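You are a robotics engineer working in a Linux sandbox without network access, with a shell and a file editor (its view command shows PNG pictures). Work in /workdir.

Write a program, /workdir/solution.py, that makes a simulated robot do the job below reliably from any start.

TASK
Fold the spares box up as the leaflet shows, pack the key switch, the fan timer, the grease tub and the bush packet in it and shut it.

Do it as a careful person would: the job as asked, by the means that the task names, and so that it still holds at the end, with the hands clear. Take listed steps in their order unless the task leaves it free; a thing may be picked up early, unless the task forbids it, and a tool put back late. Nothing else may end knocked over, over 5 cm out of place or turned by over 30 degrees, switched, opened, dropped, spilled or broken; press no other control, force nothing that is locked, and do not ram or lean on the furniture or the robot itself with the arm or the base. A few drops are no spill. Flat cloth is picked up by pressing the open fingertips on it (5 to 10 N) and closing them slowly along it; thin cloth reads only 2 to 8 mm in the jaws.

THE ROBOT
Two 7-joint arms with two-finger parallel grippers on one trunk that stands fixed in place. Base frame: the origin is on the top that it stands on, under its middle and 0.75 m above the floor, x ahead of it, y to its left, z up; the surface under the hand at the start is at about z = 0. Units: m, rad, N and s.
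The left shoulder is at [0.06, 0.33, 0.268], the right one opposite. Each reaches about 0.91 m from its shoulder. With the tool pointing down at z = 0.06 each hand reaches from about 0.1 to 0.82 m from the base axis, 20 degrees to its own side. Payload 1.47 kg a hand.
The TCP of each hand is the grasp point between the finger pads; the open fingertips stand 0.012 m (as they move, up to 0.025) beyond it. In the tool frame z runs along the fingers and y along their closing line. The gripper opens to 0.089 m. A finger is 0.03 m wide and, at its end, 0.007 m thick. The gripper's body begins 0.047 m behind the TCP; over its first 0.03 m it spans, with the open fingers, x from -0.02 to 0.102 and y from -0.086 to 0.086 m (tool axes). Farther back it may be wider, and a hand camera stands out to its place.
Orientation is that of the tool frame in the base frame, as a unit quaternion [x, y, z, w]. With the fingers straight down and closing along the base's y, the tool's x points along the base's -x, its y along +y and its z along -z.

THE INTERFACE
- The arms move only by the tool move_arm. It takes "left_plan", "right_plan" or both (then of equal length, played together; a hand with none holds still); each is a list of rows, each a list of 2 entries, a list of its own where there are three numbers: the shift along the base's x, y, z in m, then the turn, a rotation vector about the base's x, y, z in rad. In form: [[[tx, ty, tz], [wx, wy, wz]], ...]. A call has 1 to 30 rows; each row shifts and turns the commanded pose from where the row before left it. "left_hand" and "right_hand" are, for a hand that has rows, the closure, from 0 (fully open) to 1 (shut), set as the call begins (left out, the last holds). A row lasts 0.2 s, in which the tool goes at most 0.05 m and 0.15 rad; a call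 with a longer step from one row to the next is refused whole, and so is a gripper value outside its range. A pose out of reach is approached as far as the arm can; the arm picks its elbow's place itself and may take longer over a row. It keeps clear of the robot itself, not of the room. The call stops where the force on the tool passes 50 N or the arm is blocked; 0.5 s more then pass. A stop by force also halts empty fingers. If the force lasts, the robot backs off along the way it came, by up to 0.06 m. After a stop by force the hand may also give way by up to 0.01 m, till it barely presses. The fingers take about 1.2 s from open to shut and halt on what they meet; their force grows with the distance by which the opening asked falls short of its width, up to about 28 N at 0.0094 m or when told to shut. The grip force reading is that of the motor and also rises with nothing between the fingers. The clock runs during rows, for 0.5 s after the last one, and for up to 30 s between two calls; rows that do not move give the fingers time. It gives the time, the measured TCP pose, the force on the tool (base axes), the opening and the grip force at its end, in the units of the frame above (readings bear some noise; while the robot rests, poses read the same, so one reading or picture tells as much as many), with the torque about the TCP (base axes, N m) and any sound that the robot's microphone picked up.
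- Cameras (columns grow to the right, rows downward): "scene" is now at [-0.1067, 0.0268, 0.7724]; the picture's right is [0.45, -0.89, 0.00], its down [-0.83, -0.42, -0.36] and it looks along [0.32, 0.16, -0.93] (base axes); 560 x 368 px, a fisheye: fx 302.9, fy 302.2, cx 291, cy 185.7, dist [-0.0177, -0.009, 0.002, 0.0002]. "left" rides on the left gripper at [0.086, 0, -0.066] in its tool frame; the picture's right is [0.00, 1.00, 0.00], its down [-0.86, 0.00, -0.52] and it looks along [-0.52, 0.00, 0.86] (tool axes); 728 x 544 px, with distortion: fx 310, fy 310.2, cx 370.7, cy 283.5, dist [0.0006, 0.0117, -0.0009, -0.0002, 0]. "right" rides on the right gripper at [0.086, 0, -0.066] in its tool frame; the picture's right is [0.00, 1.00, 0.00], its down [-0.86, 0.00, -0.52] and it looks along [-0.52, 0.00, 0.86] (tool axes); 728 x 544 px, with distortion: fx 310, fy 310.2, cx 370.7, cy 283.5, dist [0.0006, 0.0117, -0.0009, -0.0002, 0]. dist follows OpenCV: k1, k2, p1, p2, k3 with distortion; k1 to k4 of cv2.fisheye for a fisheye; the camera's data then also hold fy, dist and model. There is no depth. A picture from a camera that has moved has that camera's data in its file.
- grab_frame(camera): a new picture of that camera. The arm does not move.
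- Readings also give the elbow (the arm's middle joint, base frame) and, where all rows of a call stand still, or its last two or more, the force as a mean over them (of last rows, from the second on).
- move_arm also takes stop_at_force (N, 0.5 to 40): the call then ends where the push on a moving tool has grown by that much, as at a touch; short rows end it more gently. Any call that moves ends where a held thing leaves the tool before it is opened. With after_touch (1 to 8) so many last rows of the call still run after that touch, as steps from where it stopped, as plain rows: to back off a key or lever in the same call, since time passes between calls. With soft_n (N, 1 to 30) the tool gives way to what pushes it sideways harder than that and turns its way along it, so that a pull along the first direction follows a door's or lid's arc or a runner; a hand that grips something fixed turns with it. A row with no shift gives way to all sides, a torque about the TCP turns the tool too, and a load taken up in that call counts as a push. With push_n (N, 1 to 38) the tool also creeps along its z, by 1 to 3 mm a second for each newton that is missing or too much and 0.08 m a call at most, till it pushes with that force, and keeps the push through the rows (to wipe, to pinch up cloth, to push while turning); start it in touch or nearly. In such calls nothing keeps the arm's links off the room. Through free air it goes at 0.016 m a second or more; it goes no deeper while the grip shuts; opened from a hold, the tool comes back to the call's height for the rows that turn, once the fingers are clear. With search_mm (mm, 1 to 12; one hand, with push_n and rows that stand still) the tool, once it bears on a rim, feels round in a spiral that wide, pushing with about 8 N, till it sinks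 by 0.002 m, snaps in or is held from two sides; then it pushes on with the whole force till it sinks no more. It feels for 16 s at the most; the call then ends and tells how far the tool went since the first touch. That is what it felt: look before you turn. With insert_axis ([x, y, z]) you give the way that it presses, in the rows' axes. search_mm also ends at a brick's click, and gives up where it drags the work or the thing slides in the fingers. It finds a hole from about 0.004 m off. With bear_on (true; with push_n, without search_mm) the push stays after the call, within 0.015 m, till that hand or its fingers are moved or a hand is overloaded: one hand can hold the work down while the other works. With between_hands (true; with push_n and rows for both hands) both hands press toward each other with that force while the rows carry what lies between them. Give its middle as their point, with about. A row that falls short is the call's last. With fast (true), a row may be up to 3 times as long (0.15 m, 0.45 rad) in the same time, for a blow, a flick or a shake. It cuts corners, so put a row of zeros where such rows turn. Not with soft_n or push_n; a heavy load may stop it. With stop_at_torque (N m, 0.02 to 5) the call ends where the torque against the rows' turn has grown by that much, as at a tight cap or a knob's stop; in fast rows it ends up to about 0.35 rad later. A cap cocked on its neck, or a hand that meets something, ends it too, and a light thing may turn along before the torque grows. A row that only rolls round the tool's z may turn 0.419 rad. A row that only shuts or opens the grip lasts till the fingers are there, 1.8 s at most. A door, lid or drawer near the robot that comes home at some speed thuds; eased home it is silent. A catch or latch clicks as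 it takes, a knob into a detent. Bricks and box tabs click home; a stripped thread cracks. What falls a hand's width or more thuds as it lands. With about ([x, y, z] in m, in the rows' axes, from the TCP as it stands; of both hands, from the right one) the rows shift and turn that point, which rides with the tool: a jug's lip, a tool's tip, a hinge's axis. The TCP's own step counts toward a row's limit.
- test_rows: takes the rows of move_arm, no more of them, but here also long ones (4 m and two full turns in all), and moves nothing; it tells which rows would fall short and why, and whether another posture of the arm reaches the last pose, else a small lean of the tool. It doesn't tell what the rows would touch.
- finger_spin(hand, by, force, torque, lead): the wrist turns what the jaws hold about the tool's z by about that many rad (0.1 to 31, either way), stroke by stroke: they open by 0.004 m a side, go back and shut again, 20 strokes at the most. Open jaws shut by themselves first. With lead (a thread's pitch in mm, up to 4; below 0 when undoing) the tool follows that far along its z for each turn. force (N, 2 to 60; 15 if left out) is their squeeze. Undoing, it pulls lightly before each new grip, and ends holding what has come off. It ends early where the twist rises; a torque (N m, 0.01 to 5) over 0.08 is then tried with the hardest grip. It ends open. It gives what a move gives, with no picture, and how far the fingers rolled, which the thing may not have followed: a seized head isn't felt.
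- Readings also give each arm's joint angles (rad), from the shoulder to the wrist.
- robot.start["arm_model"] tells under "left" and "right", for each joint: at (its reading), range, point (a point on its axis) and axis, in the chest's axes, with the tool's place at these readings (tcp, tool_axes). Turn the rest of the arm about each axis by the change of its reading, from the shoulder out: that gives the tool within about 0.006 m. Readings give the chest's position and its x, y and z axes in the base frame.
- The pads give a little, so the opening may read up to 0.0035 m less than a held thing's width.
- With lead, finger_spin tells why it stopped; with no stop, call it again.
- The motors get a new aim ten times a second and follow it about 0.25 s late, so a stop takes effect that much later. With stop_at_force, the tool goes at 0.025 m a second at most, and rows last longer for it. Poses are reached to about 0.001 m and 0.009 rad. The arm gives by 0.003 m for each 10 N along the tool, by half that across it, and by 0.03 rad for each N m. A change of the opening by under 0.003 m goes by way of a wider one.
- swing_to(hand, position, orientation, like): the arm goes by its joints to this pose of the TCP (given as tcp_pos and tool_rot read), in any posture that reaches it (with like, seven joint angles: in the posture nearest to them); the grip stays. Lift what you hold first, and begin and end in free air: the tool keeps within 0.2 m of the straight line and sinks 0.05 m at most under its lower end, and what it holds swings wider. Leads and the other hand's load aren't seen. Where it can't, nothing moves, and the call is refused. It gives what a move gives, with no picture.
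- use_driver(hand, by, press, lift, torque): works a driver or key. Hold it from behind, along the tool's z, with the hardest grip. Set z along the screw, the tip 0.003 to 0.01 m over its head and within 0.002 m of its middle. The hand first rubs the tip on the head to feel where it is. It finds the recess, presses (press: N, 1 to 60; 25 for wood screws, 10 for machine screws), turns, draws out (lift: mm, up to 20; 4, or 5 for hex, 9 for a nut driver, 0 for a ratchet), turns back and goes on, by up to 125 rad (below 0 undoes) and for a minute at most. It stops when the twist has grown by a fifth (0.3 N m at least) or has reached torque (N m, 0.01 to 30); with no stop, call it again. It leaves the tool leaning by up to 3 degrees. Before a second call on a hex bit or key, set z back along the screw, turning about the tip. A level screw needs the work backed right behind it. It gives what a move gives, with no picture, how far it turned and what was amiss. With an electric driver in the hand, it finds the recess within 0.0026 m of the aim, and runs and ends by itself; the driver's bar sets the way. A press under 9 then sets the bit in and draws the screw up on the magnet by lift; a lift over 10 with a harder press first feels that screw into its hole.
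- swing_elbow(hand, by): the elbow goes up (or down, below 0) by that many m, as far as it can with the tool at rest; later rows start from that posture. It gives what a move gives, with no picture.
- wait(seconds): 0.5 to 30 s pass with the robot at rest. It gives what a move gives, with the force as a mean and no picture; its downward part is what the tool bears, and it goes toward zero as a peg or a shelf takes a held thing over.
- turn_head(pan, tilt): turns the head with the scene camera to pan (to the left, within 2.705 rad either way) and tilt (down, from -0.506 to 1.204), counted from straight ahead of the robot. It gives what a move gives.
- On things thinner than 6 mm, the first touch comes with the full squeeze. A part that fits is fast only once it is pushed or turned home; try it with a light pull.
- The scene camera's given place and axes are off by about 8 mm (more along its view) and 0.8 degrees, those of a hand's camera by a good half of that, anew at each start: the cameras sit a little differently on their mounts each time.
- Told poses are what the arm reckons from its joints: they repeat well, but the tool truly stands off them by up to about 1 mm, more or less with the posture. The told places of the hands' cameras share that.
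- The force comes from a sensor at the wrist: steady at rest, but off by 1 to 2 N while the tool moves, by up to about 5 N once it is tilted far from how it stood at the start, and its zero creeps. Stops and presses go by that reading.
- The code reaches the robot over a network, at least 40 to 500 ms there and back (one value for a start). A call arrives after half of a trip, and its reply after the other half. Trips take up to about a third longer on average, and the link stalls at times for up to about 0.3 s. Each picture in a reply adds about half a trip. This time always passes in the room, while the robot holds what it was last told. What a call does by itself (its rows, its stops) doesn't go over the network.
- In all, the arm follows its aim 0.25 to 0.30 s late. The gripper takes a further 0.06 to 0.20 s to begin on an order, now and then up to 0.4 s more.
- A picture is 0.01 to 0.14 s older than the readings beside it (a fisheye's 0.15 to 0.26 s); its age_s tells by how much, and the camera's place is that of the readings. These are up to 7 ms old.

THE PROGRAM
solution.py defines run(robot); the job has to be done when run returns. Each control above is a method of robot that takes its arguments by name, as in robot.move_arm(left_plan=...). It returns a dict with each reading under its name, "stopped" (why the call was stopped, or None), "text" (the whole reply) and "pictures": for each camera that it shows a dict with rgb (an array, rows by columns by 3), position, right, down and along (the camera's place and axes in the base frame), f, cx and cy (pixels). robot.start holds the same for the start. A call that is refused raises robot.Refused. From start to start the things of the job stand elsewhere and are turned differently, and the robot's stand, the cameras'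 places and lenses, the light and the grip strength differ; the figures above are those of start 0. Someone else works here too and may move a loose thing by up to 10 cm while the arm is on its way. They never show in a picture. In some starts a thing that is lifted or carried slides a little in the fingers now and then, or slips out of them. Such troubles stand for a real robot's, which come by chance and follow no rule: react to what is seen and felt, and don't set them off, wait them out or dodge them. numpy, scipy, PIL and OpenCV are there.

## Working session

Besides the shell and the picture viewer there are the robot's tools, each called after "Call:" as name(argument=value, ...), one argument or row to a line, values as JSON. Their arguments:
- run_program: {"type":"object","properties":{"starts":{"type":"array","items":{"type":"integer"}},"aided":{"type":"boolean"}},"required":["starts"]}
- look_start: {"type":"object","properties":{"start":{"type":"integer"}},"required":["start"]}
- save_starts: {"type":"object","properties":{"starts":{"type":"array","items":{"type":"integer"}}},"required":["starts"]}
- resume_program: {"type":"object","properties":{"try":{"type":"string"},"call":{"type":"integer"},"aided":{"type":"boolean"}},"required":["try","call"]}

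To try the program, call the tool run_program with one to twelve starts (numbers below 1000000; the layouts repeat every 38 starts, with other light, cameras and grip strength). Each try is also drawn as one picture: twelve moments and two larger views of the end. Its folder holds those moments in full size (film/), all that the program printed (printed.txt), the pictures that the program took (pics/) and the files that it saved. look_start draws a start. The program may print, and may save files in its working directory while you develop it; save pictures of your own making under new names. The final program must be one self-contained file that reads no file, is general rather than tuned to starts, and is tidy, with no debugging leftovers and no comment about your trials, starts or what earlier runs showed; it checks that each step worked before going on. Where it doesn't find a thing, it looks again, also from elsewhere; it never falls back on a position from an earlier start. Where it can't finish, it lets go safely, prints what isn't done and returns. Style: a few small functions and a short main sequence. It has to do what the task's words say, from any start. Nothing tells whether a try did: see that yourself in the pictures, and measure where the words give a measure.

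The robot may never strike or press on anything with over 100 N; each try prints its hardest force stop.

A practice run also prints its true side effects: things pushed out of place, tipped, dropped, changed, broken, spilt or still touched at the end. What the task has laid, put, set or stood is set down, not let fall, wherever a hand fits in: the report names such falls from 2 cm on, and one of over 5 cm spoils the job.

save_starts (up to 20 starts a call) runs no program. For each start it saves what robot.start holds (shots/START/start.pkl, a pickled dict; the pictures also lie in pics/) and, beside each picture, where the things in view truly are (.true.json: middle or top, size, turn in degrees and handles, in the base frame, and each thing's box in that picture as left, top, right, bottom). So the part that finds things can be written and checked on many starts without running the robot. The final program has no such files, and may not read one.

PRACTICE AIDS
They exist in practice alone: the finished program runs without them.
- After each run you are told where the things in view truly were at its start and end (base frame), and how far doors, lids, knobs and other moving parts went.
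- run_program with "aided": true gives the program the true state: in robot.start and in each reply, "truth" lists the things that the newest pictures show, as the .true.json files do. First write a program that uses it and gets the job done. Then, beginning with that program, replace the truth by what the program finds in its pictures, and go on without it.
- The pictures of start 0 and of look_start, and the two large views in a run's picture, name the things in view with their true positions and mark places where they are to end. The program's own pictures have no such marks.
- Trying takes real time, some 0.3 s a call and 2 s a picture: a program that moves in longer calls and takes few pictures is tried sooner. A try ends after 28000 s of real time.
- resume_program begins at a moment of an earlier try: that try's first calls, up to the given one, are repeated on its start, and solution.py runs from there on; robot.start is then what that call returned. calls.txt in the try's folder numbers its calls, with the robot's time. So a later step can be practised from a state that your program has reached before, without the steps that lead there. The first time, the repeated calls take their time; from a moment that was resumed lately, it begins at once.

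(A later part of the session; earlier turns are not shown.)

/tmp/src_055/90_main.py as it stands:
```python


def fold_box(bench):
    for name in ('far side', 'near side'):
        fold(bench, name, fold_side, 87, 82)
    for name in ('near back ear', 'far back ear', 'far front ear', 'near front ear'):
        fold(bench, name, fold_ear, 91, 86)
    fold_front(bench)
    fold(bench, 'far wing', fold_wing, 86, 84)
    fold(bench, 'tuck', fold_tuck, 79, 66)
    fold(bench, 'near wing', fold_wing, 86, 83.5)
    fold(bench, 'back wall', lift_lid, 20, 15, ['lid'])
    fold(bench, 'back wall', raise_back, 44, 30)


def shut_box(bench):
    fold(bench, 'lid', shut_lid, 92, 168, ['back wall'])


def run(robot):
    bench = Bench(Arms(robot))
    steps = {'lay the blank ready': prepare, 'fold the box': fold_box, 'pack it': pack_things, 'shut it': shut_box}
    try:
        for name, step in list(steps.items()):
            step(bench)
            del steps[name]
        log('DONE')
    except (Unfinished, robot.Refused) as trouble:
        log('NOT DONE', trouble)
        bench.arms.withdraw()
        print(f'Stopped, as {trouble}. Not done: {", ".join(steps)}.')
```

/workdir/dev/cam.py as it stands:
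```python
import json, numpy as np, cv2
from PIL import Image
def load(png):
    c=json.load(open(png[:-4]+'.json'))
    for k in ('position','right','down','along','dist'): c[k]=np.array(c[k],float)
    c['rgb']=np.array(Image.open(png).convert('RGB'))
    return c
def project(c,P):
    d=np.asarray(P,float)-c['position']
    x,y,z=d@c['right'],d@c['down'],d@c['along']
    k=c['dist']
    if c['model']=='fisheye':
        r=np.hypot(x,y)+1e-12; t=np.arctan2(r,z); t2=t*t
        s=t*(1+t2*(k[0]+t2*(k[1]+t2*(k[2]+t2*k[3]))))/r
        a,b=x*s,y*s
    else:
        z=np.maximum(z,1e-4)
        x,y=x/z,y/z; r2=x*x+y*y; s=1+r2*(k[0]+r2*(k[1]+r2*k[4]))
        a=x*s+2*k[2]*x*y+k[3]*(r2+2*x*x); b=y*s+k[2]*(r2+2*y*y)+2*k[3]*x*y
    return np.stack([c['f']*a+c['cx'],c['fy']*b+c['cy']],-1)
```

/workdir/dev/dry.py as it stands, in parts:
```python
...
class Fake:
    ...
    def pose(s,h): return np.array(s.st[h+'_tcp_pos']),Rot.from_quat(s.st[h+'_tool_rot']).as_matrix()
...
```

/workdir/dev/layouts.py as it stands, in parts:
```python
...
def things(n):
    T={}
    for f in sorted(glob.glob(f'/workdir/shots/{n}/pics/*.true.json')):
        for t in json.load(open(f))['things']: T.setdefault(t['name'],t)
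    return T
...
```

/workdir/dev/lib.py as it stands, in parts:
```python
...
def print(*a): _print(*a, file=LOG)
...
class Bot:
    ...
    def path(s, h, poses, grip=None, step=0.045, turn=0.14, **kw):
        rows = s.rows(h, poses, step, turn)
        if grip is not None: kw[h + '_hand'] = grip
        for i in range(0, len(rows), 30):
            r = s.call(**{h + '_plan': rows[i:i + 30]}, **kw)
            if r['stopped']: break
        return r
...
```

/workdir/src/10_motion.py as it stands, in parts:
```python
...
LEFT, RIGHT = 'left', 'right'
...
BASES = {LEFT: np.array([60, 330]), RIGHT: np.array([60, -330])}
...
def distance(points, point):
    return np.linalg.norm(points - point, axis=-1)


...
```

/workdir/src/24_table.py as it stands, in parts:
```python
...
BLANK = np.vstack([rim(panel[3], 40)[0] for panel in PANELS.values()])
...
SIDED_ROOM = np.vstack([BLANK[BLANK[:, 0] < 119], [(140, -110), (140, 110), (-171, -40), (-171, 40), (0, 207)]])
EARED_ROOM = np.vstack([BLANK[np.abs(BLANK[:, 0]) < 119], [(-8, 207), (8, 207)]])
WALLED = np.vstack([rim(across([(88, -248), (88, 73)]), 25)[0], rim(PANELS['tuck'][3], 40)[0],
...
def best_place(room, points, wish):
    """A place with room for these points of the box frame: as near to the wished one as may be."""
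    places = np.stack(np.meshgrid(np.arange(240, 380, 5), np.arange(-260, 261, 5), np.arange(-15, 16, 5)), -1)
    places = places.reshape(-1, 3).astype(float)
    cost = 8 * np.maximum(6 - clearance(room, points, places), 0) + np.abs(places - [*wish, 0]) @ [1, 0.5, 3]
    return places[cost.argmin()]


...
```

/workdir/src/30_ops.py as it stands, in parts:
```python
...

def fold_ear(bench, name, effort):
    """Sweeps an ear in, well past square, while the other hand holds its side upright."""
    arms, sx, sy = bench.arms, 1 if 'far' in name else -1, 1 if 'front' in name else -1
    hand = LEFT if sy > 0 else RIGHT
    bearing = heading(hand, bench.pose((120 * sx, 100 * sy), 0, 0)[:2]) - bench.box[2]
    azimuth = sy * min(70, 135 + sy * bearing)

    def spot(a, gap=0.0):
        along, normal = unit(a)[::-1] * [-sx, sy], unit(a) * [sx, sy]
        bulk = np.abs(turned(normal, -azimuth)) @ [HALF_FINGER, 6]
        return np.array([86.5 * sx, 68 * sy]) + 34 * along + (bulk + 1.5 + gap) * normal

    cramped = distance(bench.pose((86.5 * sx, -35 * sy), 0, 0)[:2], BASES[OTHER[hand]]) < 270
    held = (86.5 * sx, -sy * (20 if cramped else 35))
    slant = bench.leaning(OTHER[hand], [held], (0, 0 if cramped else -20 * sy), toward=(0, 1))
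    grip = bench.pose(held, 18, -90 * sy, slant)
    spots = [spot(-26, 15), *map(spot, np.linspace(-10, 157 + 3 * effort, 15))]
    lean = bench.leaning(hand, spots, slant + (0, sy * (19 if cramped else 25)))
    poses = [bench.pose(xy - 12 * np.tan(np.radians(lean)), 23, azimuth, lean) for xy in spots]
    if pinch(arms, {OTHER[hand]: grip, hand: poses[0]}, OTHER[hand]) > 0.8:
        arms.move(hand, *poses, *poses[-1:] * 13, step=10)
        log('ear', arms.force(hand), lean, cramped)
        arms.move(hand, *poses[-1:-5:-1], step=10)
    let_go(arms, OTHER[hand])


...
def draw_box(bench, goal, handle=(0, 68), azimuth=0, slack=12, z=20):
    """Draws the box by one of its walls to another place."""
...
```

```bash
cd /workdir; cat src/40_pack.py src/90_main.py src/26_things.py; cat dev/mk.sh dev/final.py dev/mont.py; ls runs/057_start212 runs/057_start212/pics | head -80
```

```text
# Packing

def grip_on(found, azimuth, z):
    return np.array([*found[:2], z, azimuth, *lean_off(LEFT, found[:2])])


def grip_azimuths(found, period):
    """The ways in which the left hand can take a thing; first those with room for its camera and level jaws."""
    def cost(azimuth):
        room = distance(np.array([*BASES.values(), (0, 0)]), found[:2] + 100 * unit(azimuth)).min()
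        return max(200 - room, 0) + abs(azimuth - 90) / 10 + abs(lean_off(LEFT, found[:2]) @ unit(azimuth + 90))

    azimuths, bearing = np.arange(found[2] % period - 180, 180, period), np.clip(heading(LEFT, found[:2]), -100, 100)
    return sorted(azimuths[(np.abs(azimuths) < 130) & (np.abs(azimuths - bearing) < 155)], key=cost)


def on_tray(bench, spot):
    return np.abs(turned(spot[:2] - bench.tray[:2], -bench.tray[2])).max() < 100


def within(bench, around, radius):
    """The cells near a place where a thing can lie: about the tray, in the box or on the free table."""
    cells, lid = GROUND[..., :2], footprint([across([(130, -330), (130, -70)])], bench.box) > 0
    usable = (distance(cells, bench.tray[:2]) < 190) | (bench.room > -12) & (cells[..., 0] < 440)
    return usable & ~lid & (distance(cells, BASES[LEFT]) > 125) & (distance(cells, around[:2]) < radius)


def find_thing(bench, thing, around, tries):
    """Looks for a thing near a place, from another side at each try."""
    bearing = heading(LEFT, around[:2])
    spot = BASES[LEFT] + max(distance(around[:2], BASES[LEFT]) + 40, 240) * unit(bearing)
    azimuth = min(bearing + (0, -70, 60)[tries % 3], 120)
    bench.arms.hover({LEFT: np.array([min(spot[0], 380), spot[1], HIGH, azimuth, 0, 0]),
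                      RIGHT: bench.pose((20, -290), HIGH, -90)})
    return search_thing(bench.view(LEFT), thing, within(bench, around, 230))


def reach_for(bench, thing, found, tries):
    """Brings the left hand down over a thing, looking again on the way; gives the pose to grip it in."""
    for look in range(4):
        if found is None:
            break
        azimuths = grip_azimuths(found, thing.period)
        above = grip_on(found, azimuths[(tries + 1) // 2 % len(azimuths)], 130)
        bench.arms.travel({LEFT: above}, z=130, width=thing.width + (22, 9)[tries % 2])
        found = search_thing(bench.view(LEFT), thing, within(bench, found, 150))
        if found is None:
            break
        twist = (found[2] - above[3] + thing.period / 2) % thing.period - thing.period / 2
        shift = distance(found[:2], above[:2])
        if shift < 20 and abs(twist) < 20:
            bench.arms.move(LEFT, grip_on(found, above[3] + twist, 54))
            if still_there(bench.view(LEFT), thing, found) or look > 1 and shift < 6:
                return grip_on(found, above[3] + twist, 6 + (TRAY_FLOOR if on_tray(bench, found) else CARD))
    return None


def holds(arms):
    return 15 < arms.width(LEFT) < 60


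def take(arms, grip):
    """Grips a thing from above and lifts it; tells whether it is in the jaws."""
    opening = arms.width(LEFT)
    arms.touch(LEFT, grip + [0, 0, np.hypot(*grip[4:]) / 4, 0, 0, 0], force=4, step=5)
    log('down', grip, arms.pose(LEFT)[2], arms.force(LEFT))
    if arms.pose(LEFT)[2] < grip[2] + 8:
        arms.move(LEFT, *[arms.aim[LEFT]] * 5, width=0)
        log('grip', arms.width(LEFT), arms.force(LEFT))
        if holds(arms):
            arms.move(LEFT, arms.raised(LEFT, CARRY), step=15)
            return holds(arms)
        let_go(arms, LEFT, opening)
    return False


def lower(arms, pose):
    """Carries what the left hand holds over the pose and lowers it; tells whether it came to stand there."""
    way = np.linspace(arms.aim[LEFT], [*pose[:2], CARRY, *pose[3:]], 7)[1:]
    arrived = arms.move(LEFT, *[kept_off(LEFT, point) for point in way[:-1]], way[-1], step=30)
    log('carried', arms.width(LEFT), arms.force(LEFT), arms.pose(LEFT))
    if arrived and holds(arms):
        arms.touch(LEFT, pose - [0, 0, 9, 0, 0, 0], force=4, step=5)
        log('set', arms.pose(LEFT)[2] - pose[2], arms.width(LEFT), arms.force(LEFT))
    return holds(arms) and arms.pose(LEFT)[2] < pose[2] + 12


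def make_way(bench, grip):
    """Draws the box away from a thing that lies so near to its wall that the fingers have no room."""
    gap = np.max(np.abs(turned(grip[:2] - bench.box[:2], -bench.box[2])) - (88, 73))
    if 0 < gap < 50:
        room = np.minimum(bench.room, distance(GROUND[..., :2], grip[:2]) - 55)
        draw_box(bench, best_place(room, WALLED, bench.box[:2]), z=36)


def pack(bench, name, tries):
    """Tries to put one thing in its place in the box, and else puts it back; tells whether it is packed."""
    mark(bench, name)
    arms, thing, packed = bench.arms, THINGS[name], False
    around = bench.tray if tries % 4 == 2 else bench.lost.get(name, bench.tray)
    grip = reach_for(bench, thing, find_thing(bench, thing, around, tries), tries)
    truly(name, grip)
    if grip is not None and take(arms, grip):
        packed = lower(arms, bench.pose(thing.slot, CARD + 6, 90, (0, grip[4:] @ unit(grip[3]))))
        if not packed and holds(arms):
            arms.lift(LEFT, CARRY)
            lower(arms, grip)
        bench.lost[name] = arms.pose(LEFT)
        let_go(arms, LEFT, arms.width(LEFT) + 8)
    elif grip is not None and not on_tray(bench, grip):
        make_way(bench, grip)
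    arms.lift(LEFT, HIGH)
    bench.look()
    truly(name, bench.pose(thing.slot, 0, 90))
    return packed


def pack_things(bench):
    """Packs the things in turn; one that is hemmed in waits till the others are gone."""
    rest = list(THINGS)
    for first in range(0, 8, 2):
        rest = [name for name in rest if not any(attempt(bench, pack, name, first + more) for more in (0, 1))]
    if rest:
        raise Unfinished('the ' + ' and the '.join(rest) + ' could not be packed')


# The job

def fold_box(bench):
    """Folds the walls, creases the wings and the tuck against the table, and raises the lid."""
    for name in ('far side', 'near side'):
        fold(bench, name, fold_side, 87, 82)
    for name in ('near back ear', 'far back ear', 'far front ear', 'near front ear'):
        fold(bench, name, fold_ear, 91, 86)
    fold_front(bench)
    fold(bench, 'far wing', fold_wing, 86, 84)
    fold(bench, 'tuck', fold_tuck, 79, 66)
    fold(bench, 'near wing', fold_wing, 86, 83.5)
    fold(bench, 'back wall', lift_lid, 20, 15, ['lid'])
    fold(bench, 'back wall', raise_back, 44, 30)


def shut_box(bench):
    fold(bench, 'lid', shut_lid, 92, 172, ['back wall'])


def run(robot):
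    bench = Bench(Arms(robot))
    steps = {'lay the blank ready': prepare, 'fold the box': fold_box, 'pack it': pack_things, 'shut it': shut_box}
    try:
        for name, step in list(steps.items()):
            step(bench)
            del steps[name]
        log('DONE')
    except (Unfinished, robot.Refused) as trouble:
        log('NOT DONE', trouble)
        bench.arms.withdraw()
        print(f'Stopped, as {trouble}. Not done: {", ".join(steps)}.')


# The things to pack

def oblong(length, width):
    return across([(length / 2, -width / 2), (length / 2, width / 2)])


def pale(view):
    return ramp(view.colour, 0.28, 0.16) * ramp(view.light / (cv2.blur(view.light, (75, 75)) + 1), 1.0, 1.2)


def keys(view):
    red = ramp(-view.tint[..., 1], 0.12, 0.25)
    return cv2.morphologyEx(np.maximum(pale(view), red), cv2.MORPH_CLOSE, np.ones((5, 5)))


def yellow(view):
    return ramp(view.tint @ [-0.35, 1], 0.01, 0.07) * ramp(view.tint @ [1, -1], 0.03, 0.12)


def blue(view):
    matt = ramp(-view.tint[..., 0] - np.abs(view.tint[..., 1]), 0.1, 0.25)
    return np.maximum(matt, ndimage.binary_fill_holes(ndimage.binary_closing(matt > 0.5, iterations=6)))


# What marks a thing's top, the top's outline and height, the turn after which it looks the same,
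# the thing's width between the jaws and its place in the box.
Thing = namedtuple('Thing', 'marks outline height period width slot')
THINGS = {
    'key switch': Thing(keys, oblong(64, 16), 26, 180, 26, (-56, -12)),
    'fan timer': Thing(pale, oblong(40, 40), 18, 90, 44, (-5, -38)),
    'grease tub': Thing(yellow, 21 * unit(np.arange(0, 360, 15)).T, 27, 30, 46, (-5, 19)),
    'bush packet': Thing(blue, oblong(53, 33), 18, 180, 36, (51, -10)),
}


def search_thing(view, thing, allowed):
    """The place of a thing's top among the allowed cells, or None where the view doesn't show one."""
    evidence = from_above([view], thing.marks, TRAY_FLOOR + thing.height)
    found, merit = search_shape(evidence, [thing.outline], range(0, thing.period, 5), 2, allowed)
    log('  thing', found, 100 * merit)
    return found if merit > 0.25 else None


def still_there(view, thing, found):
    """Whether the view shows the thing where it was found."""
    evidence = from_above([view], thing.marks, TRAY_FLOOR + thing.height)
    merit = search_shape(evidence, [thing.outline], found[2:], 0, distance(GROUND[..., :2], found[:2]) < 6)[1]
    log('  still', 100 * merit)
    return merit > 0.68
#!/bin/bash
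# mk.sh            : whole program with logging
# mk.sh eN TRY CALL: dev/eN.py defines go(bench); resumes from the state marked at CALL of TRY
cd /workdir; cat src/*.py dev/shim.py > solution.py
if [ -z "$1" ]; then printf '\n_run = run\ndef run(robot):\n    _run(Spy(robot))\n' >> solution.py
elif [ -z "$2" ]; then cat dev/$1.py >> solution.py; printf '\ndef run(robot):\n    go(Bench(Arms(Spy(robot))))\n' >> solution.py
else cat dev/$1.py >> solution.py; printf '\ndef run(robot):\n    go(restored(robot, %s, "%s"))\n' ${4:-$3} "$(cat runs/$2/state_$3.txt)" >> solution.py; fi
python3 -c "import ast;ast.parse(open('solution.py').read())"
"""Builds the final solution.py from src/, without the logging calls."""
import ast, glob, re, builtins, sys
text = ''.join(open(f).read() for f in sorted(glob.glob('/workdir/src/*.py')))
drop = set()
for node in ast.walk(ast.parse(text)):
    if isinstance(node, ast.Expr) and isinstance(node.value, ast.Call) and getattr(node.value.func, 'id', '') in ('log', 'snap', 'mark', 'report', 'truly'):
        drop |= set(range(node.lineno, node.end_lineno + 1))
text = ''.join(l for i, l in enumerate(text.splitlines(True), 1) if i not in drop)
text = text.replace('except (Unfinished, bench.arms.robot.Refused) as trouble:', 'except (Unfinished, bench.arms.robot.Refused):')
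tree = ast.parse(text)
loads = {n.id for n in ast.walk(tree) if isinstance(n, ast.Name) and isinstance(n.ctx, ast.Load)} | {n.attr for n in ast.walk(tree) if isinstance(n, ast.Attribute)}
stores = {n.id for n in ast.walk(tree) if isinstance(n, ast.Name) and isinstance(n.ctx, ast.Store)} | {n.name for n in ast.walk(tree) if isinstance(n, (ast.FunctionDef, ast.ClassDef, ast.ExceptHandler))} | {n.arg for n in ast.walk(tree) if isinstance(n, ast.arg)} | {a.asname or a.name for n in ast.walk(tree) if isinstance(n, (ast.Import, ast.ImportFrom)) for a in n.names}
names = {n.id for n in ast.walk(tree) if isinstance(n, ast.Name) and isinstance(n.ctx, ast.Load)}
print('undefined', names - stores - set(dir(builtins)), 'unused', stores - loads - {'_', None, 'run', '__init__'})
for f in ast.walk(tree):
    if isinstance(f, ast.FunctionDef):
        used = {n.id for n in ast.walk(f) if isinstance(n, ast.Name) and isinstance(n.ctx, ast.Load)}
        un = ({n.id for n in ast.walk(f) if isinstance(n, ast.Name) and isinstance(n.ctx, ast.Store)} | {a.arg for a in f.args.args}) - used - {'_'}
        if un: print(' unused in', f.name, un)
print(len(text.splitlines()), 'lines; longest', max(map(len, text.splitlines())))
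open(sys.argv[1] if len(sys.argv) > 1 else '/workdir/solution.py', 'w').write(text)
import sys
from PIL import Image, ImageDraw
def mont(files, out, cols=2, rot=0, scale=1.0, crop=None):
    ims=[Image.open(f).convert('RGB') for f in files]
    if crop: ims=[i.crop(crop) for i in ims]
    if rot: ims=[i.rotate(rot) for i in ims]
    ims=[i.resize((int(i.width*scale),int(i.height*scale)),Image.LANCZOS) for i in ims]
    w=max(i.width for i in ims); h=max(i.height for i in ims)
    W=Image.new('RGB',(w*cols,h*((len(ims)+cols-1)//cols)))
    for k,i in enumerate(ims):
        ImageDraw.Draw(i).text((3,3),files[k].split('/')[-1],fill=(255,255,0))
        W.paste(i,((k%cols)*w,(k//cols)*h))
    W.save(out)
if __name__=='__main__':
    mont(sys.argv[5:],sys.argv[1],int(sys.argv[2]),int(sys.argv[3]),float(sys.argv[4]))
runs/057_start212:
calls.txt
film
film.png
pics
printed.txt
solution.py

runs/057_start212/pics:
000_left.json
000_left.png
000_right.json
000_right.png
000_scene.json
000_scene.png
006_left.json
006_left.png
007_right.json
007_right.png
011_left.json
011_left.png
012_right.json
012_right.png
013_scene.json
013_scene.png
019_left.json
019_left.png
020_right.json
020_right.png
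025_right.json
025_right.png
036_right.json
036_right.png
041_right.json
041_right.png
052_right.json
052_right.png
056_right.json
056_right.png
067_right.json
067_right.png
071_right.json
071_right.png
081_right.json
081_right.png
084_right.json
084_right.png
088_right.json
088_right.png
092_right.json
092_right.png
097_left.json
097_left.png
101_left.json
101_left.png
106_left.json
106_left.png
109_left.json
109_left.png
111_right.json
111_right.png
143_left.json
143_left.png
144_right.json
144_right.png
153_left.json
153_left.png
154_right.json
154_right.png
184_left.json
184_left.png
185_right.json
185_right.png
197_left.json
197_left.png
198_right.json
198_right.png
209_left.json
209_left.png
210_right.json
```

```bash
cd /workdir; for d in runs/057_*; do ls $d/pics/*_left.png | tail -3 | xargs -n1 basename | tr '\n' ' '; echo $d $(wc -l < $d/calls.txt) $(ls $d/pics/*.png | wc -l) $(grep -c "left the tool" $d/calls.txt); done; 
mkdir -p /tmp/m; i=0; fs=""; for d in runs/057_*; do n=${d##*start}; [ $n = 219 ] && continue; f=$(ls $d/pics/*_left.png | tail -2 | head -1); cp $f /tmp/m/pre_$n.png; fs="$fs /tmp/m/pre_$n.png"; done; python3 dev/mont.py /tmp/m/pre.png 4 0 0.65 $fs
```

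```text
534_left.png 545_left.png 576_left.png runs/057_start212 524 86 0
215_left.png 229_left.png 241_left.png runs/057_start219 207 40 0
539_left.png 551_left.png 583_left.png runs/057_start243 530 88 0
545_left.png 556_left.png 587_left.png runs/057_start251 535 82 0
514_left.png 526_left.png 558_left.png runs/057_start258 506 81 0
580_left.png 592_left.png 623_left.png runs/057_start283 568 92 0
534_left.png 547_left.png 578_left.png runs/057_start286 524 80 0
532_left.png 544_left.png 575_left.png runs/057_start294 523 81 0
549_left.png 561_left.png 592_left.png runs/057_start311 537 84 0
551_left.png 563_left.png 594_left.png runs/057_start321 540 86 0
587_left.png 597_left.png 628_left.png runs/057_start335 573 94 0
533_left.png 543_left.png 574_left.png runs/057_start344 522 84 0
```

View /tmp/m/pre.png

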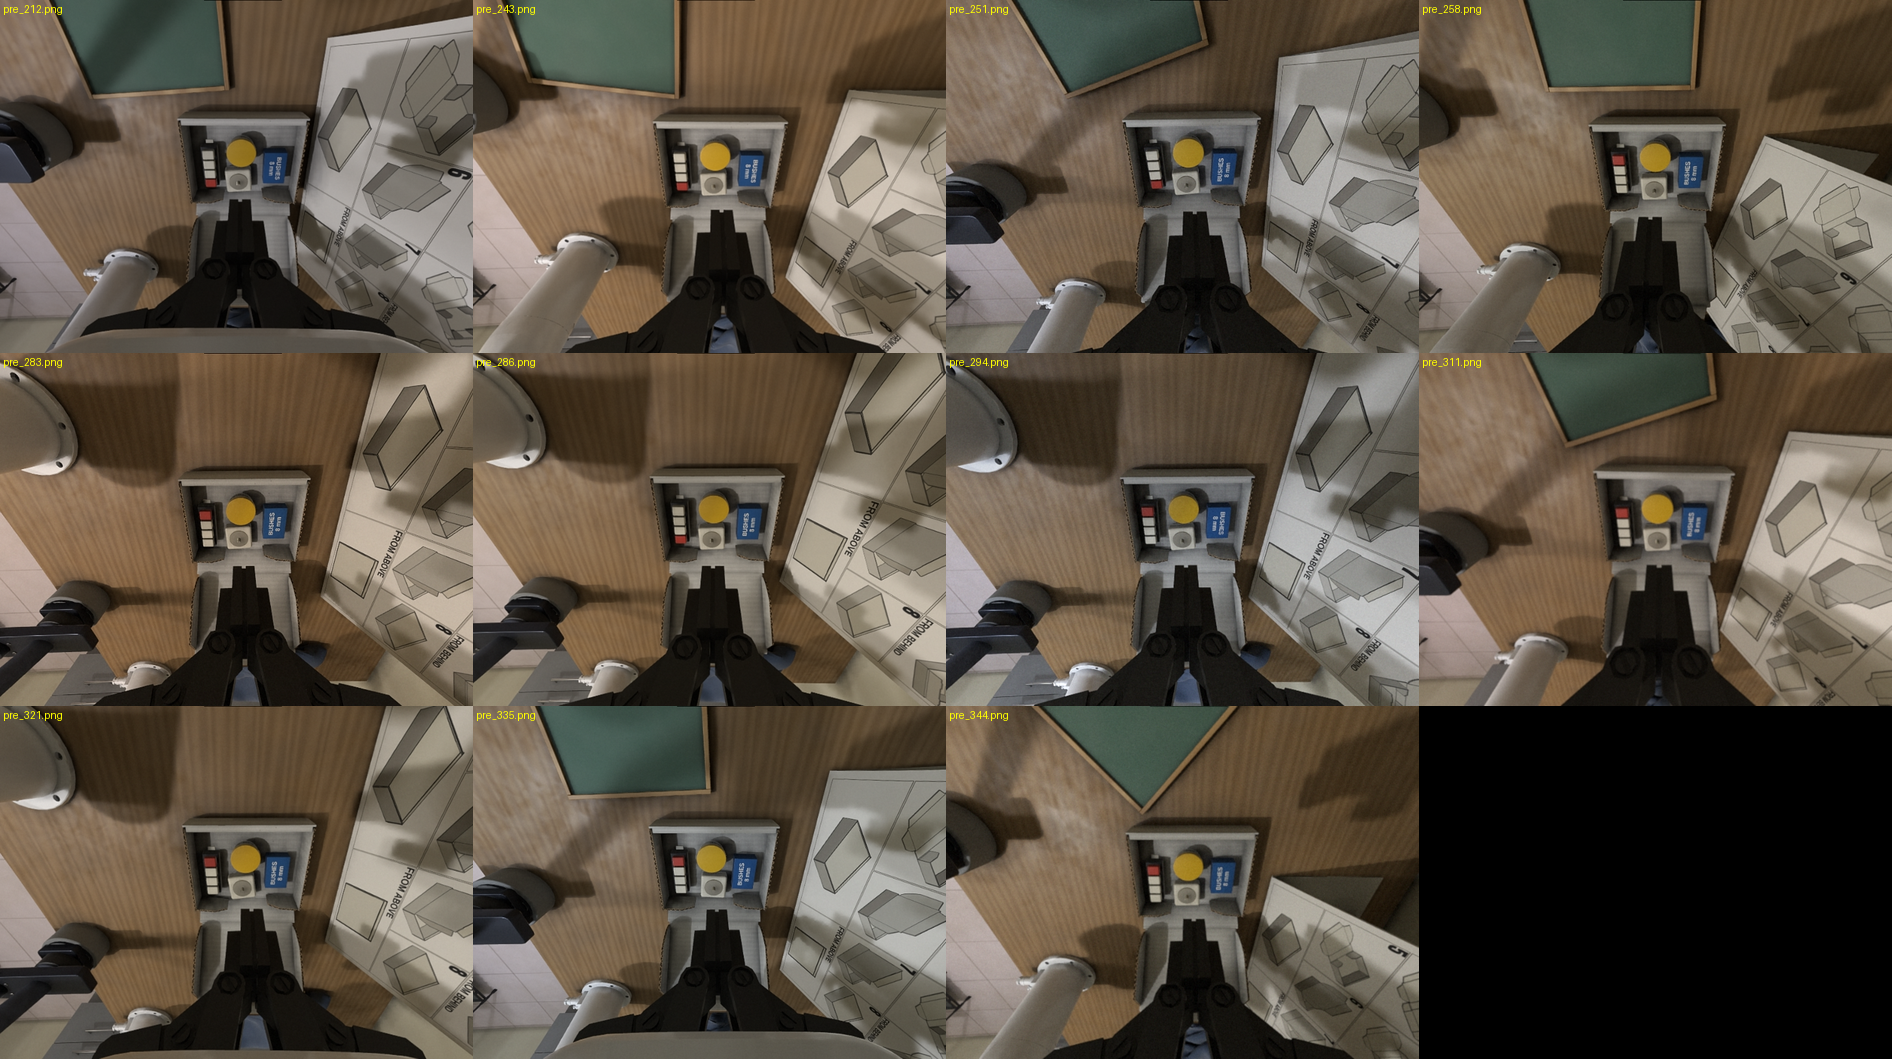

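```bash
cd /workdir; sed -n 150,207p runs/057_start219/calls.txt | cut -c1-220; cat runs/057_start219/printed.txt | tail -5; cat dev/shim.py; cat dev/dry.py
```

```text
150 293.7 s move_arm
151 295.4 s move_arm
152 297.2 s move_arm
153 299.0 s move_arm
154 300.7 s move_arm
155 302.9 s move_arm
156 305.2 s move_arm
157 309.6 s move_arm
158 310.6 s move_arm
159 310.7 s grab_frame
160 311.1 s grab_frame
161 316.6 s move_arm
162 320.1 s move_arm
163 321.7 s move_arm
164 323.2 s move_arm
165 324.3 s move_arm
166 325.9 s move_arm
167 329.5 s move_arm
168 330.4 s move_arm
169 331.8 s swing_to
170 332.0 s grab_frame
171 332.4 s grab_frame
172 337.1 s move_arm
173 340.6 s move_arm
174 342.2 s move_arm
175 343.8 s move_arm
176 345.3 s move_arm
177 346.5 s move_arm
178 350.7 s move_arm
179 351.6 s move_arm
180 351.8 s grab_frame
181 352.2 s grab_frame
182 357.2 s move_arm
183 360.8 s move_arm
184 362.3 s move_arm
185 363.7 s move_arm
186 364.9 s move_arm
187 366.7 s move_arm
188 368.2 s move_arm
189 370.6 s move_arm
190 373.4 s move_arm
191 374.4 s move_arm
192 375.8 s swing_to
193 376.0 s grab_frame
194 376.4 s grab_frame
195 381.0 s move_arm
196 384.8 s move_arm
197 386.3 s move_arm
198 387.8 s move_arm
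199 389.4 s move_arm
200 390.6 s move_arm
201 392.0 s move_arm
202 395.4 s move_arm
203 396.3 s move_arm
204 396.5 s grab_frame
205 396.9 s grab_frame
206 398.9 s move_arm
207 399.8 s move_arm
Stopped, as the near back ear could not be folded. Not done: fold the box, pack it, shut it.

# ---- development shim
import json, pickle, base64, zlib, traceback
np.set_printoptions(precision=1, suppress=True, linewidth=170)
LOG = open('log.txt', 'w', buffering=1); RAW = open('raw.txt', 'w', buffering=1)
CALLS = [0]; CLOCK = [0]; TRUTH = {}; FRESH = {}
def log(*a):
    print(f'[{CALLS[0]}]', *[np.round(x, 1) if isinstance(x, (float, np.floating, np.ndarray)) else x for x in a], file=LOG)
class Spy:
    def __init__(s, r, first=0): s.r = r; s.start = r.start; s.Refused = r.Refused; CALLS[0] = first; s.note(r.start)
    def note(s, r):
        CLOCK[0] = r.get('clock', CLOCK[0])
        for t in r.get('truth') or []: TRUTH[t['name'].replace('spares box ', '')] = t; FRESH[t['name'].replace('spares box ', '')] = CALLS[0]
    def __getattr__(s, name):
        def f(**kw):
            r = getattr(s.r, name)(**kw); CALLS[0] += 1; s.note(r)
            print(json.dumps(dict({k: v for k, v in r.items() if k not in ('pictures', 'text', 'arm_model')}, call=CALLS[0], name=name, opts={k: v for k, v in kw.items() if 'plan' not in k}), default=lambda o: o.tolist()), file=RAW)
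            if name != 'grab_frame':
                for l in r['text'].split('\n'):
                    if l and not l.startswith(('clock', 'left_', 'right_', 'chest', 'head', 'left joints', 'right joints')) and 'changed by as much as was asked' not in l and 'stops so far' not in l: log('  >', l[:200])
            return r
        return f
SHORT = {'left side': 'far side', 'right side': 'near side', 'left front ear': 'far front ear', 'right front ear': 'near front ear', 'left back ear': 'far back ear', 'right back ear': 'near back ear', 'front wall': 'front wall', 'wall top': 'wall top', 'inner wall': 'inner wall',
         'back wall': 'back wall', 'lid': 'lid', 'left lid wing': 'far wing', 'right lid wing': 'near wing', 'lid flap': 'tuck'}
def abbr(n): return ''.join(w[0] for w in n.split()).upper()
def true_folds(age=3): return {SHORT[n]: t['now'] for n, t in TRUTH.items() if n in SHORT and CALLS[0] - FRESH[n] <= age}
def snap(arms, cam, quiet=False):
    arms.robot.grab_frame(camera=cam)
    if not quiet: log('   snap', true_box(), *[f'{abbr(n)}={a:.0f}' for n, a in sorted(true_folds(0).items()) if abs(a) > 0.9 and n in ('back wall', 'lid', 'tuck', 'far wing', 'near wing', 'wall top')])
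    return True
def true_box():
    t = TRUTH.get('spares box')
    return np.array([t['centre'][0] * 1000, t['centre'][1] * 1000, t['yaw'] % 360 - 180]) if t else np.zeros(3)
def report(bench, box, folds, quality):
    T = true_folds(); err = box - true_box(); err[2] = (err[2] + 180) % 360 - 180
    log(f'  fit q={100 * quality:.0f}', box, 'err', err if TRUTH else '', *[f'{abbr(n)}={folds.get(n, 0):.0f}/{T[n]:.0f}' if n in T else f'{abbr(n)}={folds[n]:.0f}' for n in PANELS if folds.get(n) or abs(T.get(n, 0)) > 2])
def mark(bench, name):
    log('==', name, f't={CLOCK[0]:.0f}')
    state = dict(bench.__dict__, arms=None, room=np.clip(bench.room, -120, 120).astype(np.int8), aim=bench.arms.aim)
    open(f'state_{CALLS[0]}.txt', 'w').write(base64.b64encode(zlib.compress(pickle.dumps(state))).decode())
def restored(robot, call, text):
    bench = Bench(Arms(Spy(robot, call))); state = pickle.loads(zlib.decompress(base64.b64decode(text))); state.pop('aim')
    bench.__dict__.update(state, arms=bench.arms, room=state['room'].astype(float)); return bench
def truly(name, pose):
    t = TRUTH.get(name)
    if t and pose is not None:
        d = turned(np.array(t['centre'][:2]) * 1000 - pose[:2], -pose[3]); per = THINGS[name].period
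        log('  truly', name, 'along/across', d, 'yaw', (t['yaw'] - pose[3] + per / 2) % per - per / 2, 'z', t['foot_top_z'], 'tilt', t['tilt'], 'age', CALLS[0] - FRESH[name])
"""Plays solution.py on a robot without physics or vision and reports the least kinematic margins per call."""
import sys, pickle, glob, numpy as np, os, traceback
sys.path.insert(0,'/workdir/dev'); import kin
from scipy.spatial.transform import Rotation as Rot
from layouts import things
from cam import load
LIM=dict(arms=18,hands=0,ownL=20,ownR=20,pole=5,j4L=-3,j4R=-3,j7L=3,j7R=3)
class Fake:
    class Refused(Exception): pass
    def __init__(s,n):
        s.start=pickle.load(open(f'/workdir/shots/{n}/start.pkl','rb')); s.T=things(n); s.st=dict(s.start); s.n=0; s.start['truth']=list(s.T.values()); s.seen=set()
    def pose(s,h): return np.array(s.st[h+'_tcp_pos']),Rot.from_quat(s.st[h+'_tool_rot']).as_matrix()
    def move_arm(s,**kw):
        s.n+=1; n=len(kw.get('left_plan') or kw.get('right_plan')); assert n<=30; w={}
        stop='stop_at_force' in kw; s.st['clock']+=0.6+0.2*n
        for i in range(n):
            for h in ('left','right'):
                if h+'_plan' in kw:
                    d,r=map(np.array,kw[h+'_plan'][i]); p,R=s.pose(h); roll=np.linalg.norm(np.cross(r,R[:,2]))<0.01 and np.linalg.norm(d)<1e-4
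                    assert np.linalg.norm(d)<=0.05 and np.linalg.norm(r)<=(0.419 if roll else 0.15),(d,r)
                    if stop and s.step not in S.THINGS: d=d*0.45
                    s.st[h+'_tcp_pos']=list(p+d); s.st[h+'_tool_rot']=list((Rot.from_rotvec(r)*Rot.from_matrix(R)).as_quat())
                    if h+'_hand' in kw: s.st[h+'_width']=max(0.089*(1-kw[h+'_hand']),0.009)
            if (i%2==0 or i==n-1) and s.n>1:
                m=kin.check(s.pose('left'),s.pose('right'),s.st['left_width'],s.st['right_width'])
                for k,v in m.items(): w[k]=min(w.get(k,1e9),v)
        bad={k:round(v) for k,v in w.items() if v<LIM[k]}
        where=[f.name+':'+str(f.lineno) for f in traceback.extract_stack() if f.filename.endswith('solution.py') and f.name not in ('run','fold','fold_box','f','play','move','travel','hover','touch')]
        if bad and (where[0],*bad) not in s.seen: s.seen.add((where[0],*bad)); print('  ',s.step,bad,*[np.round(s.pose(h)[0]*1e3) for h in ('left','right')],where[:2])
        return dict(s.st,stopped='touch' if stop else None,text='',truth=[],heard='click click' if kw.get('stop_at_force')==25 else '')
    def wait(s,**k): s.n+=1; return dict(s.st,text='')
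    turn_head=wait
    def grab_frame(s,camera): return dict(s.st,text='')
    def swing_to(s,hand,position,orientation,like):
        s.st[hand+'_tcp_pos']=position; s.st[hand+'_tool_rot']=orientation; s.st[hand+'_joint angles']=like; s.st['clock']+=1.5; return dict(s.st,text='')
if __name__=='__main__':
    os.chdir('/tmp'); sys.path.insert(0,'/workdir'); import solution as S
    S.Arms.force=lambda s,h: np.array([0,0,20. if s.aim[h][2]<35 else 7.]); S.Bench.view=lambda s,c: None; S.Bench.update=lambda s,v,r=None,slack=0: True; S.fit_box=lambda v,b,f,slack: (b,f,1)
    S.search_thing=lambda v,t,a: [np.array([*(1000*np.array(f.T[k]['centre'][:2])),f.T[k]['yaw']]) for k in S.THINGS if S.THINGS[k] is t][0]
    S.still_there=lambda *a: True; S.Arms.width=lambda s,h: S.THINGS[f.step].width if f.step in S.THINGS else 9
    class V: mount=np.zeros(6); camera={'model':'x'}
    S.Bench.view=lambda s,c: V
    for n in map(int,sys.argv[1:]):
        f=Fake(n); f.step='start'; S.mark=lambda b,name: (setattr(f,'step',name),f.places.append(tuple(b.box.round().astype(int).tolist())) if tuple(b.box.round()) not in f.places else 0); f.places=[]
        run=sorted(glob.glob('/workdir/runs/0[4-9]*_*')+glob.glob('/workdir/runs/037_*'))[::-1]; d=[r for r in run if int(r.split('start')[1])%38==n and ('037_' in r or os.path.exists(r+'/log.txt') and 'survey' in open(r+'/log.txt').read(600))]
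        files=[x for x in sorted(glob.glob(d[0]+'/pics/*.png')) if '/000' not in x and 'scene' not in x][:6] if d else [f'/workdir/shots/{n}/pics/000_{c}.png' for c in ('scene','left','right')]
        S.TRUTH.clear(); S.Spy(f); views=[S.View(load(x),np.zeros(6)) for x in files]; S.search_box=lambda v,fo,l: S.true_box()
        if not hasattr(S,"fr"): S.fr=S.free_room; S.st=S.search_tray
        S.search_tray=lambda v: np.array([*(1000*np.mean([f.T[k]['centre'][:2] for k in S.THINGS],0)),f.T['key switch']['yaw']]); S.free_room=lambda v,b,fo,t: S.fr(views,b,fo,S.st(views))
        print('layout',n,d[0][-12:] if d else ''); S.run(f); print('   calls',f.n,'clock',round(f.st['clock']),f.places)
```

View /workdir/runs/057_start219/film.png

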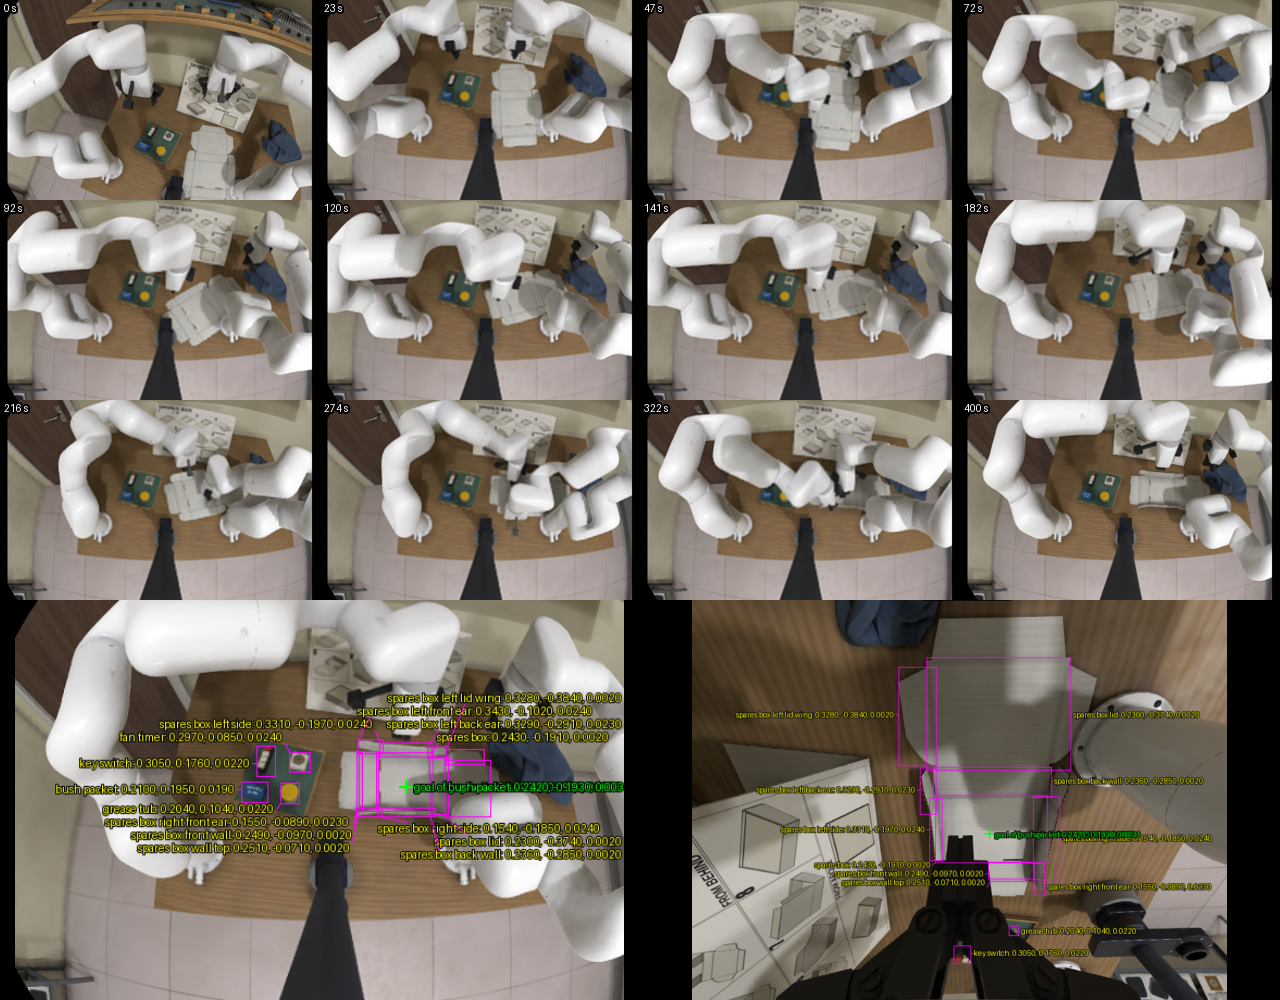

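```bash
cd /workdir; python3 - <<'E'
import re
p='src/24_table.py'; s=open(p).read()
s=s.replace("EARED_ROOM = np.vstack([BLANK[np.abs(BLANK[:, 0]) < 119], [(-8, 207), (8, 207)]])",
"NARROWED = BLANK[np.abs(BLANK[:, 0]) < 119]\nEARED_ROOM = np.vstack([NARROWED, [(-8, 207), (8, 207)]])")
open(p,'w').write(s)
p='src/30_ops.py'; s=open(p).read()
s=s.replace('''def fold_ear(bench, name, effort):
''','''def free_ear(bench, hand, sx, sy):
    """Draws the box away from what stands beyond a far ear, or from the arm's base beside a near one."""
    if sx > 0:
        draw_box(bench, best_place(bench.room, SIDED_ROOM, bench.box[:2]), (86.5, 0), 90, slack=16)
    elif distance(bench.pose((-100, 100 * sy), 0, 0)[:2], BASES[hand]) < 120:
        draw_box(bench, best_place(bench.room, NARROWED, (325, 0)), (86.5, 0), 90)


def fold_ear(bench, name, effort):
''')
s=s.replace('''    hand = LEFT if sy > 0 else RIGHT
    bearing''','''    hand = LEFT if sy > 0 else RIGHT
    free_ear(bench, hand, sx, sy)
    bearing''')
open(p,'w').write(s)
E
bash dev/mk.sh; python3 dev/dry.py 29 5 27 22 2>&1 | cut -c1-260; cat dev/layouts.py; python3 -c "
import sys; sys.path.insert(0,'dev')
from layouts import things
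T=things(29); print([k for k in T if 'box' not in k])
for k in T:
    if 'box' not in k: print(T[k])
"
```

```text
layout 29 /048_start29
   far side {'arms': 4} [ 310. -140.   47.] [ 198. -228.   20.] ['attempt:1158', 'fold_side:887']
   near side {'arms': 8} [ 270. -141.  249.] [ 274. -352.  249.] ['look:665']
   near front ear {'j7L': -1} [147. -84.  44.] [ 172. -195.   42.] ['attempt:1158', 'fold_ear:934']
   near wing {'arms': -10, 'ownR': 15} [ 336. -254.   31.] [ 160. -263.   34.] ['attempt:1158', 'fold_wing:1054']
   near wing {'ownR': 16} [ 336. -254.   31.] [ 160. -263.   34.] ['attempt:1158', 'fold_wing:1054']
   near wing {'arms': 4, 'ownR': 19} [295. -35. 249.] [ 295. -245.  249.] ['look:665']
   calls 414 clock 784 [(240, -185, 0), (260, -195, -10), (290, -165, -5), (260, -196, -10), (245, -75, 0), (295, -90, 0)]
layout 5 055_start157
   calls 390 clock 732 [(275, -165, -10), (275, -171, -15), (305, -75, 0), (350, -70, 0)]
layout 27 055_start179
   calls 400 clock 754 [(260, -165, 0), (285, -160, 0), (285, -161, 0), (300, -40, -5), (320, -40, 0)]
layout 22 /048_start22
   calls 398 clock 745 [(265, -160, 0), (290, -165, 0), (290, -166, 0), (285, -50, 0), (325, -25, 0)]
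import json, glob, numpy as np, cv2
def things(n):
    T={}
    for f in sorted(glob.glob(f'/workdir/shots/{n}/pics/*.true.json')):
        for t in json.load(open(f))['things']: T.setdefault(t['name'],t)
    return T
HALF=[(0,-167),(30,-167),(32,-170),(61,-170),(63,-167),(81,-167),(84,-117),(88,-117),(89,-127),(119,-127),(129,-107),(131,-69),(131,69),(129,100),(119,120.5),(89,120.5),(84,122),(105,128),(118,150),(118,227),(82,241),(76,248),(65,284.5),(0,284.5)]
OUT=np.array(HALF+[(-u,v) for u,v in HALF[::-1]])/1000
def rot(a): a=np.radians(a); return np.array([[np.cos(a),-np.sin(a)],[np.sin(a),np.cos(a)]])
if __name__=='__main__':
    S=230; tiles=[]
    for n in range(38):
        T=things(n); im=np.full((int(.8*S),int(1.5*S),3),255,np.uint8)
        P=lambda p: np.round(np.stack([(0.8-np.asarray(p)[...,1])*S,(0.68-np.asarray(p)[...,0])*S],-1)).astype(np.int32)
        def rect(t,c):
            s=np.array(t['size'][:2])/2; q=np.array([[1,1],[1,-1],[-1,-1],[-1,1]])*s@rot(t['yaw']).T+t['centre'][:2]
            cv2.polylines(im,[P(q)],True,c,1)
        if n in (0,2): print({k:(t.get('centre'),t.get('size'),t.get('yaw')) for k,t in T.items() if 'spares box' not in k})
        for k,t in T.items():
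            if k=='spares box': cv2.fillPoly(im,[P(OUT@rot(t['yaw']).T+t['centre'][:2])],(200,200,200)); rect(t,(0,0,0))
            elif 'spares box' not in k and 'size' in t and 'centre' in t and t['centre'][2]<0.3: rect(t,(0,140,0) if 'tray' in k else (200,0,0))
        for c,r in (((.06,.33),.063),((.06,-.33),.063),((0,0),.03)): cv2.circle(im,tuple(P(c).tolist()),int(r*S),(0,0,200),1)
        cv2.putText(im,str(n),(3,14),0,0.5,(0,0,0)); cv2.rectangle(im,(0,0),(im.shape[1]-1,im.shape[0]-1),(0,0,0))
        tiles.append(im)
    tiles+= [tiles[0]*0]*2
    cv2.imwrite('/tmp/m.png',np.vstack([np.hstack(tiles[i:i+5]) for i in range(0,40,5)]))
['key switch', 'fan timer', 'grease tub', 'bush packet', 'spares tray', 'rim cap']
{'name': 'key switch', 'centre': [0.305, 0.176, 0.022], 'size': [0.084, 0.026, 0.028], 'yaw': 165.0, 'tilt': 0, 'foot_top_z': [0.008, 0.036], 'box': [359, 167, 395, 234]}
{'name': 'fan timer', 'centre': [0.297, 0.085, 0.024], 'size': [0.044, 0.044, 0.032], 'yaw': 165.0, 'tilt': 0, 'foot_top_z': [0.008, 0.04], 'box': [282, 174, 323, 220]}
{'name': 'grease tub', 'centre': [0.204, 0.104, 0.022], 'size': [0.046, 0.046, 0.028], 'yaw': 165.0, 'tilt': 0, 'foot_top_z': [0.008, 0.036], 'box': [284, 85, 330, 136]}
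{'name': 'bush packet', 'centre': [0.21, 0.195, 0.019], 'size': [0.056, 0.036, 0.022], 'yaw': -105.0, 'tilt': 0, 'foot_top_z': [0.008, 0.03], 'box': [366, 90, 426, 142]}
{'name': 'spares tray', 'centre': [0.259, 0.136, 0.007], 'size': [0.2, 0.2, 0.013], 'yaw': 165.0, 'tilt': 0, 'foot_top_z': [0.0, 0.013], 'box': [251, 30, 455, 256]}
{'name': 'rim cap', 'centre': [0.392, 0.185, 0.645], 'size': [0.014, 0.014, 0.014], 'yaw': -90.0, 'tilt': 0, 'foot_top_z': [0.638, 0.652]}
```

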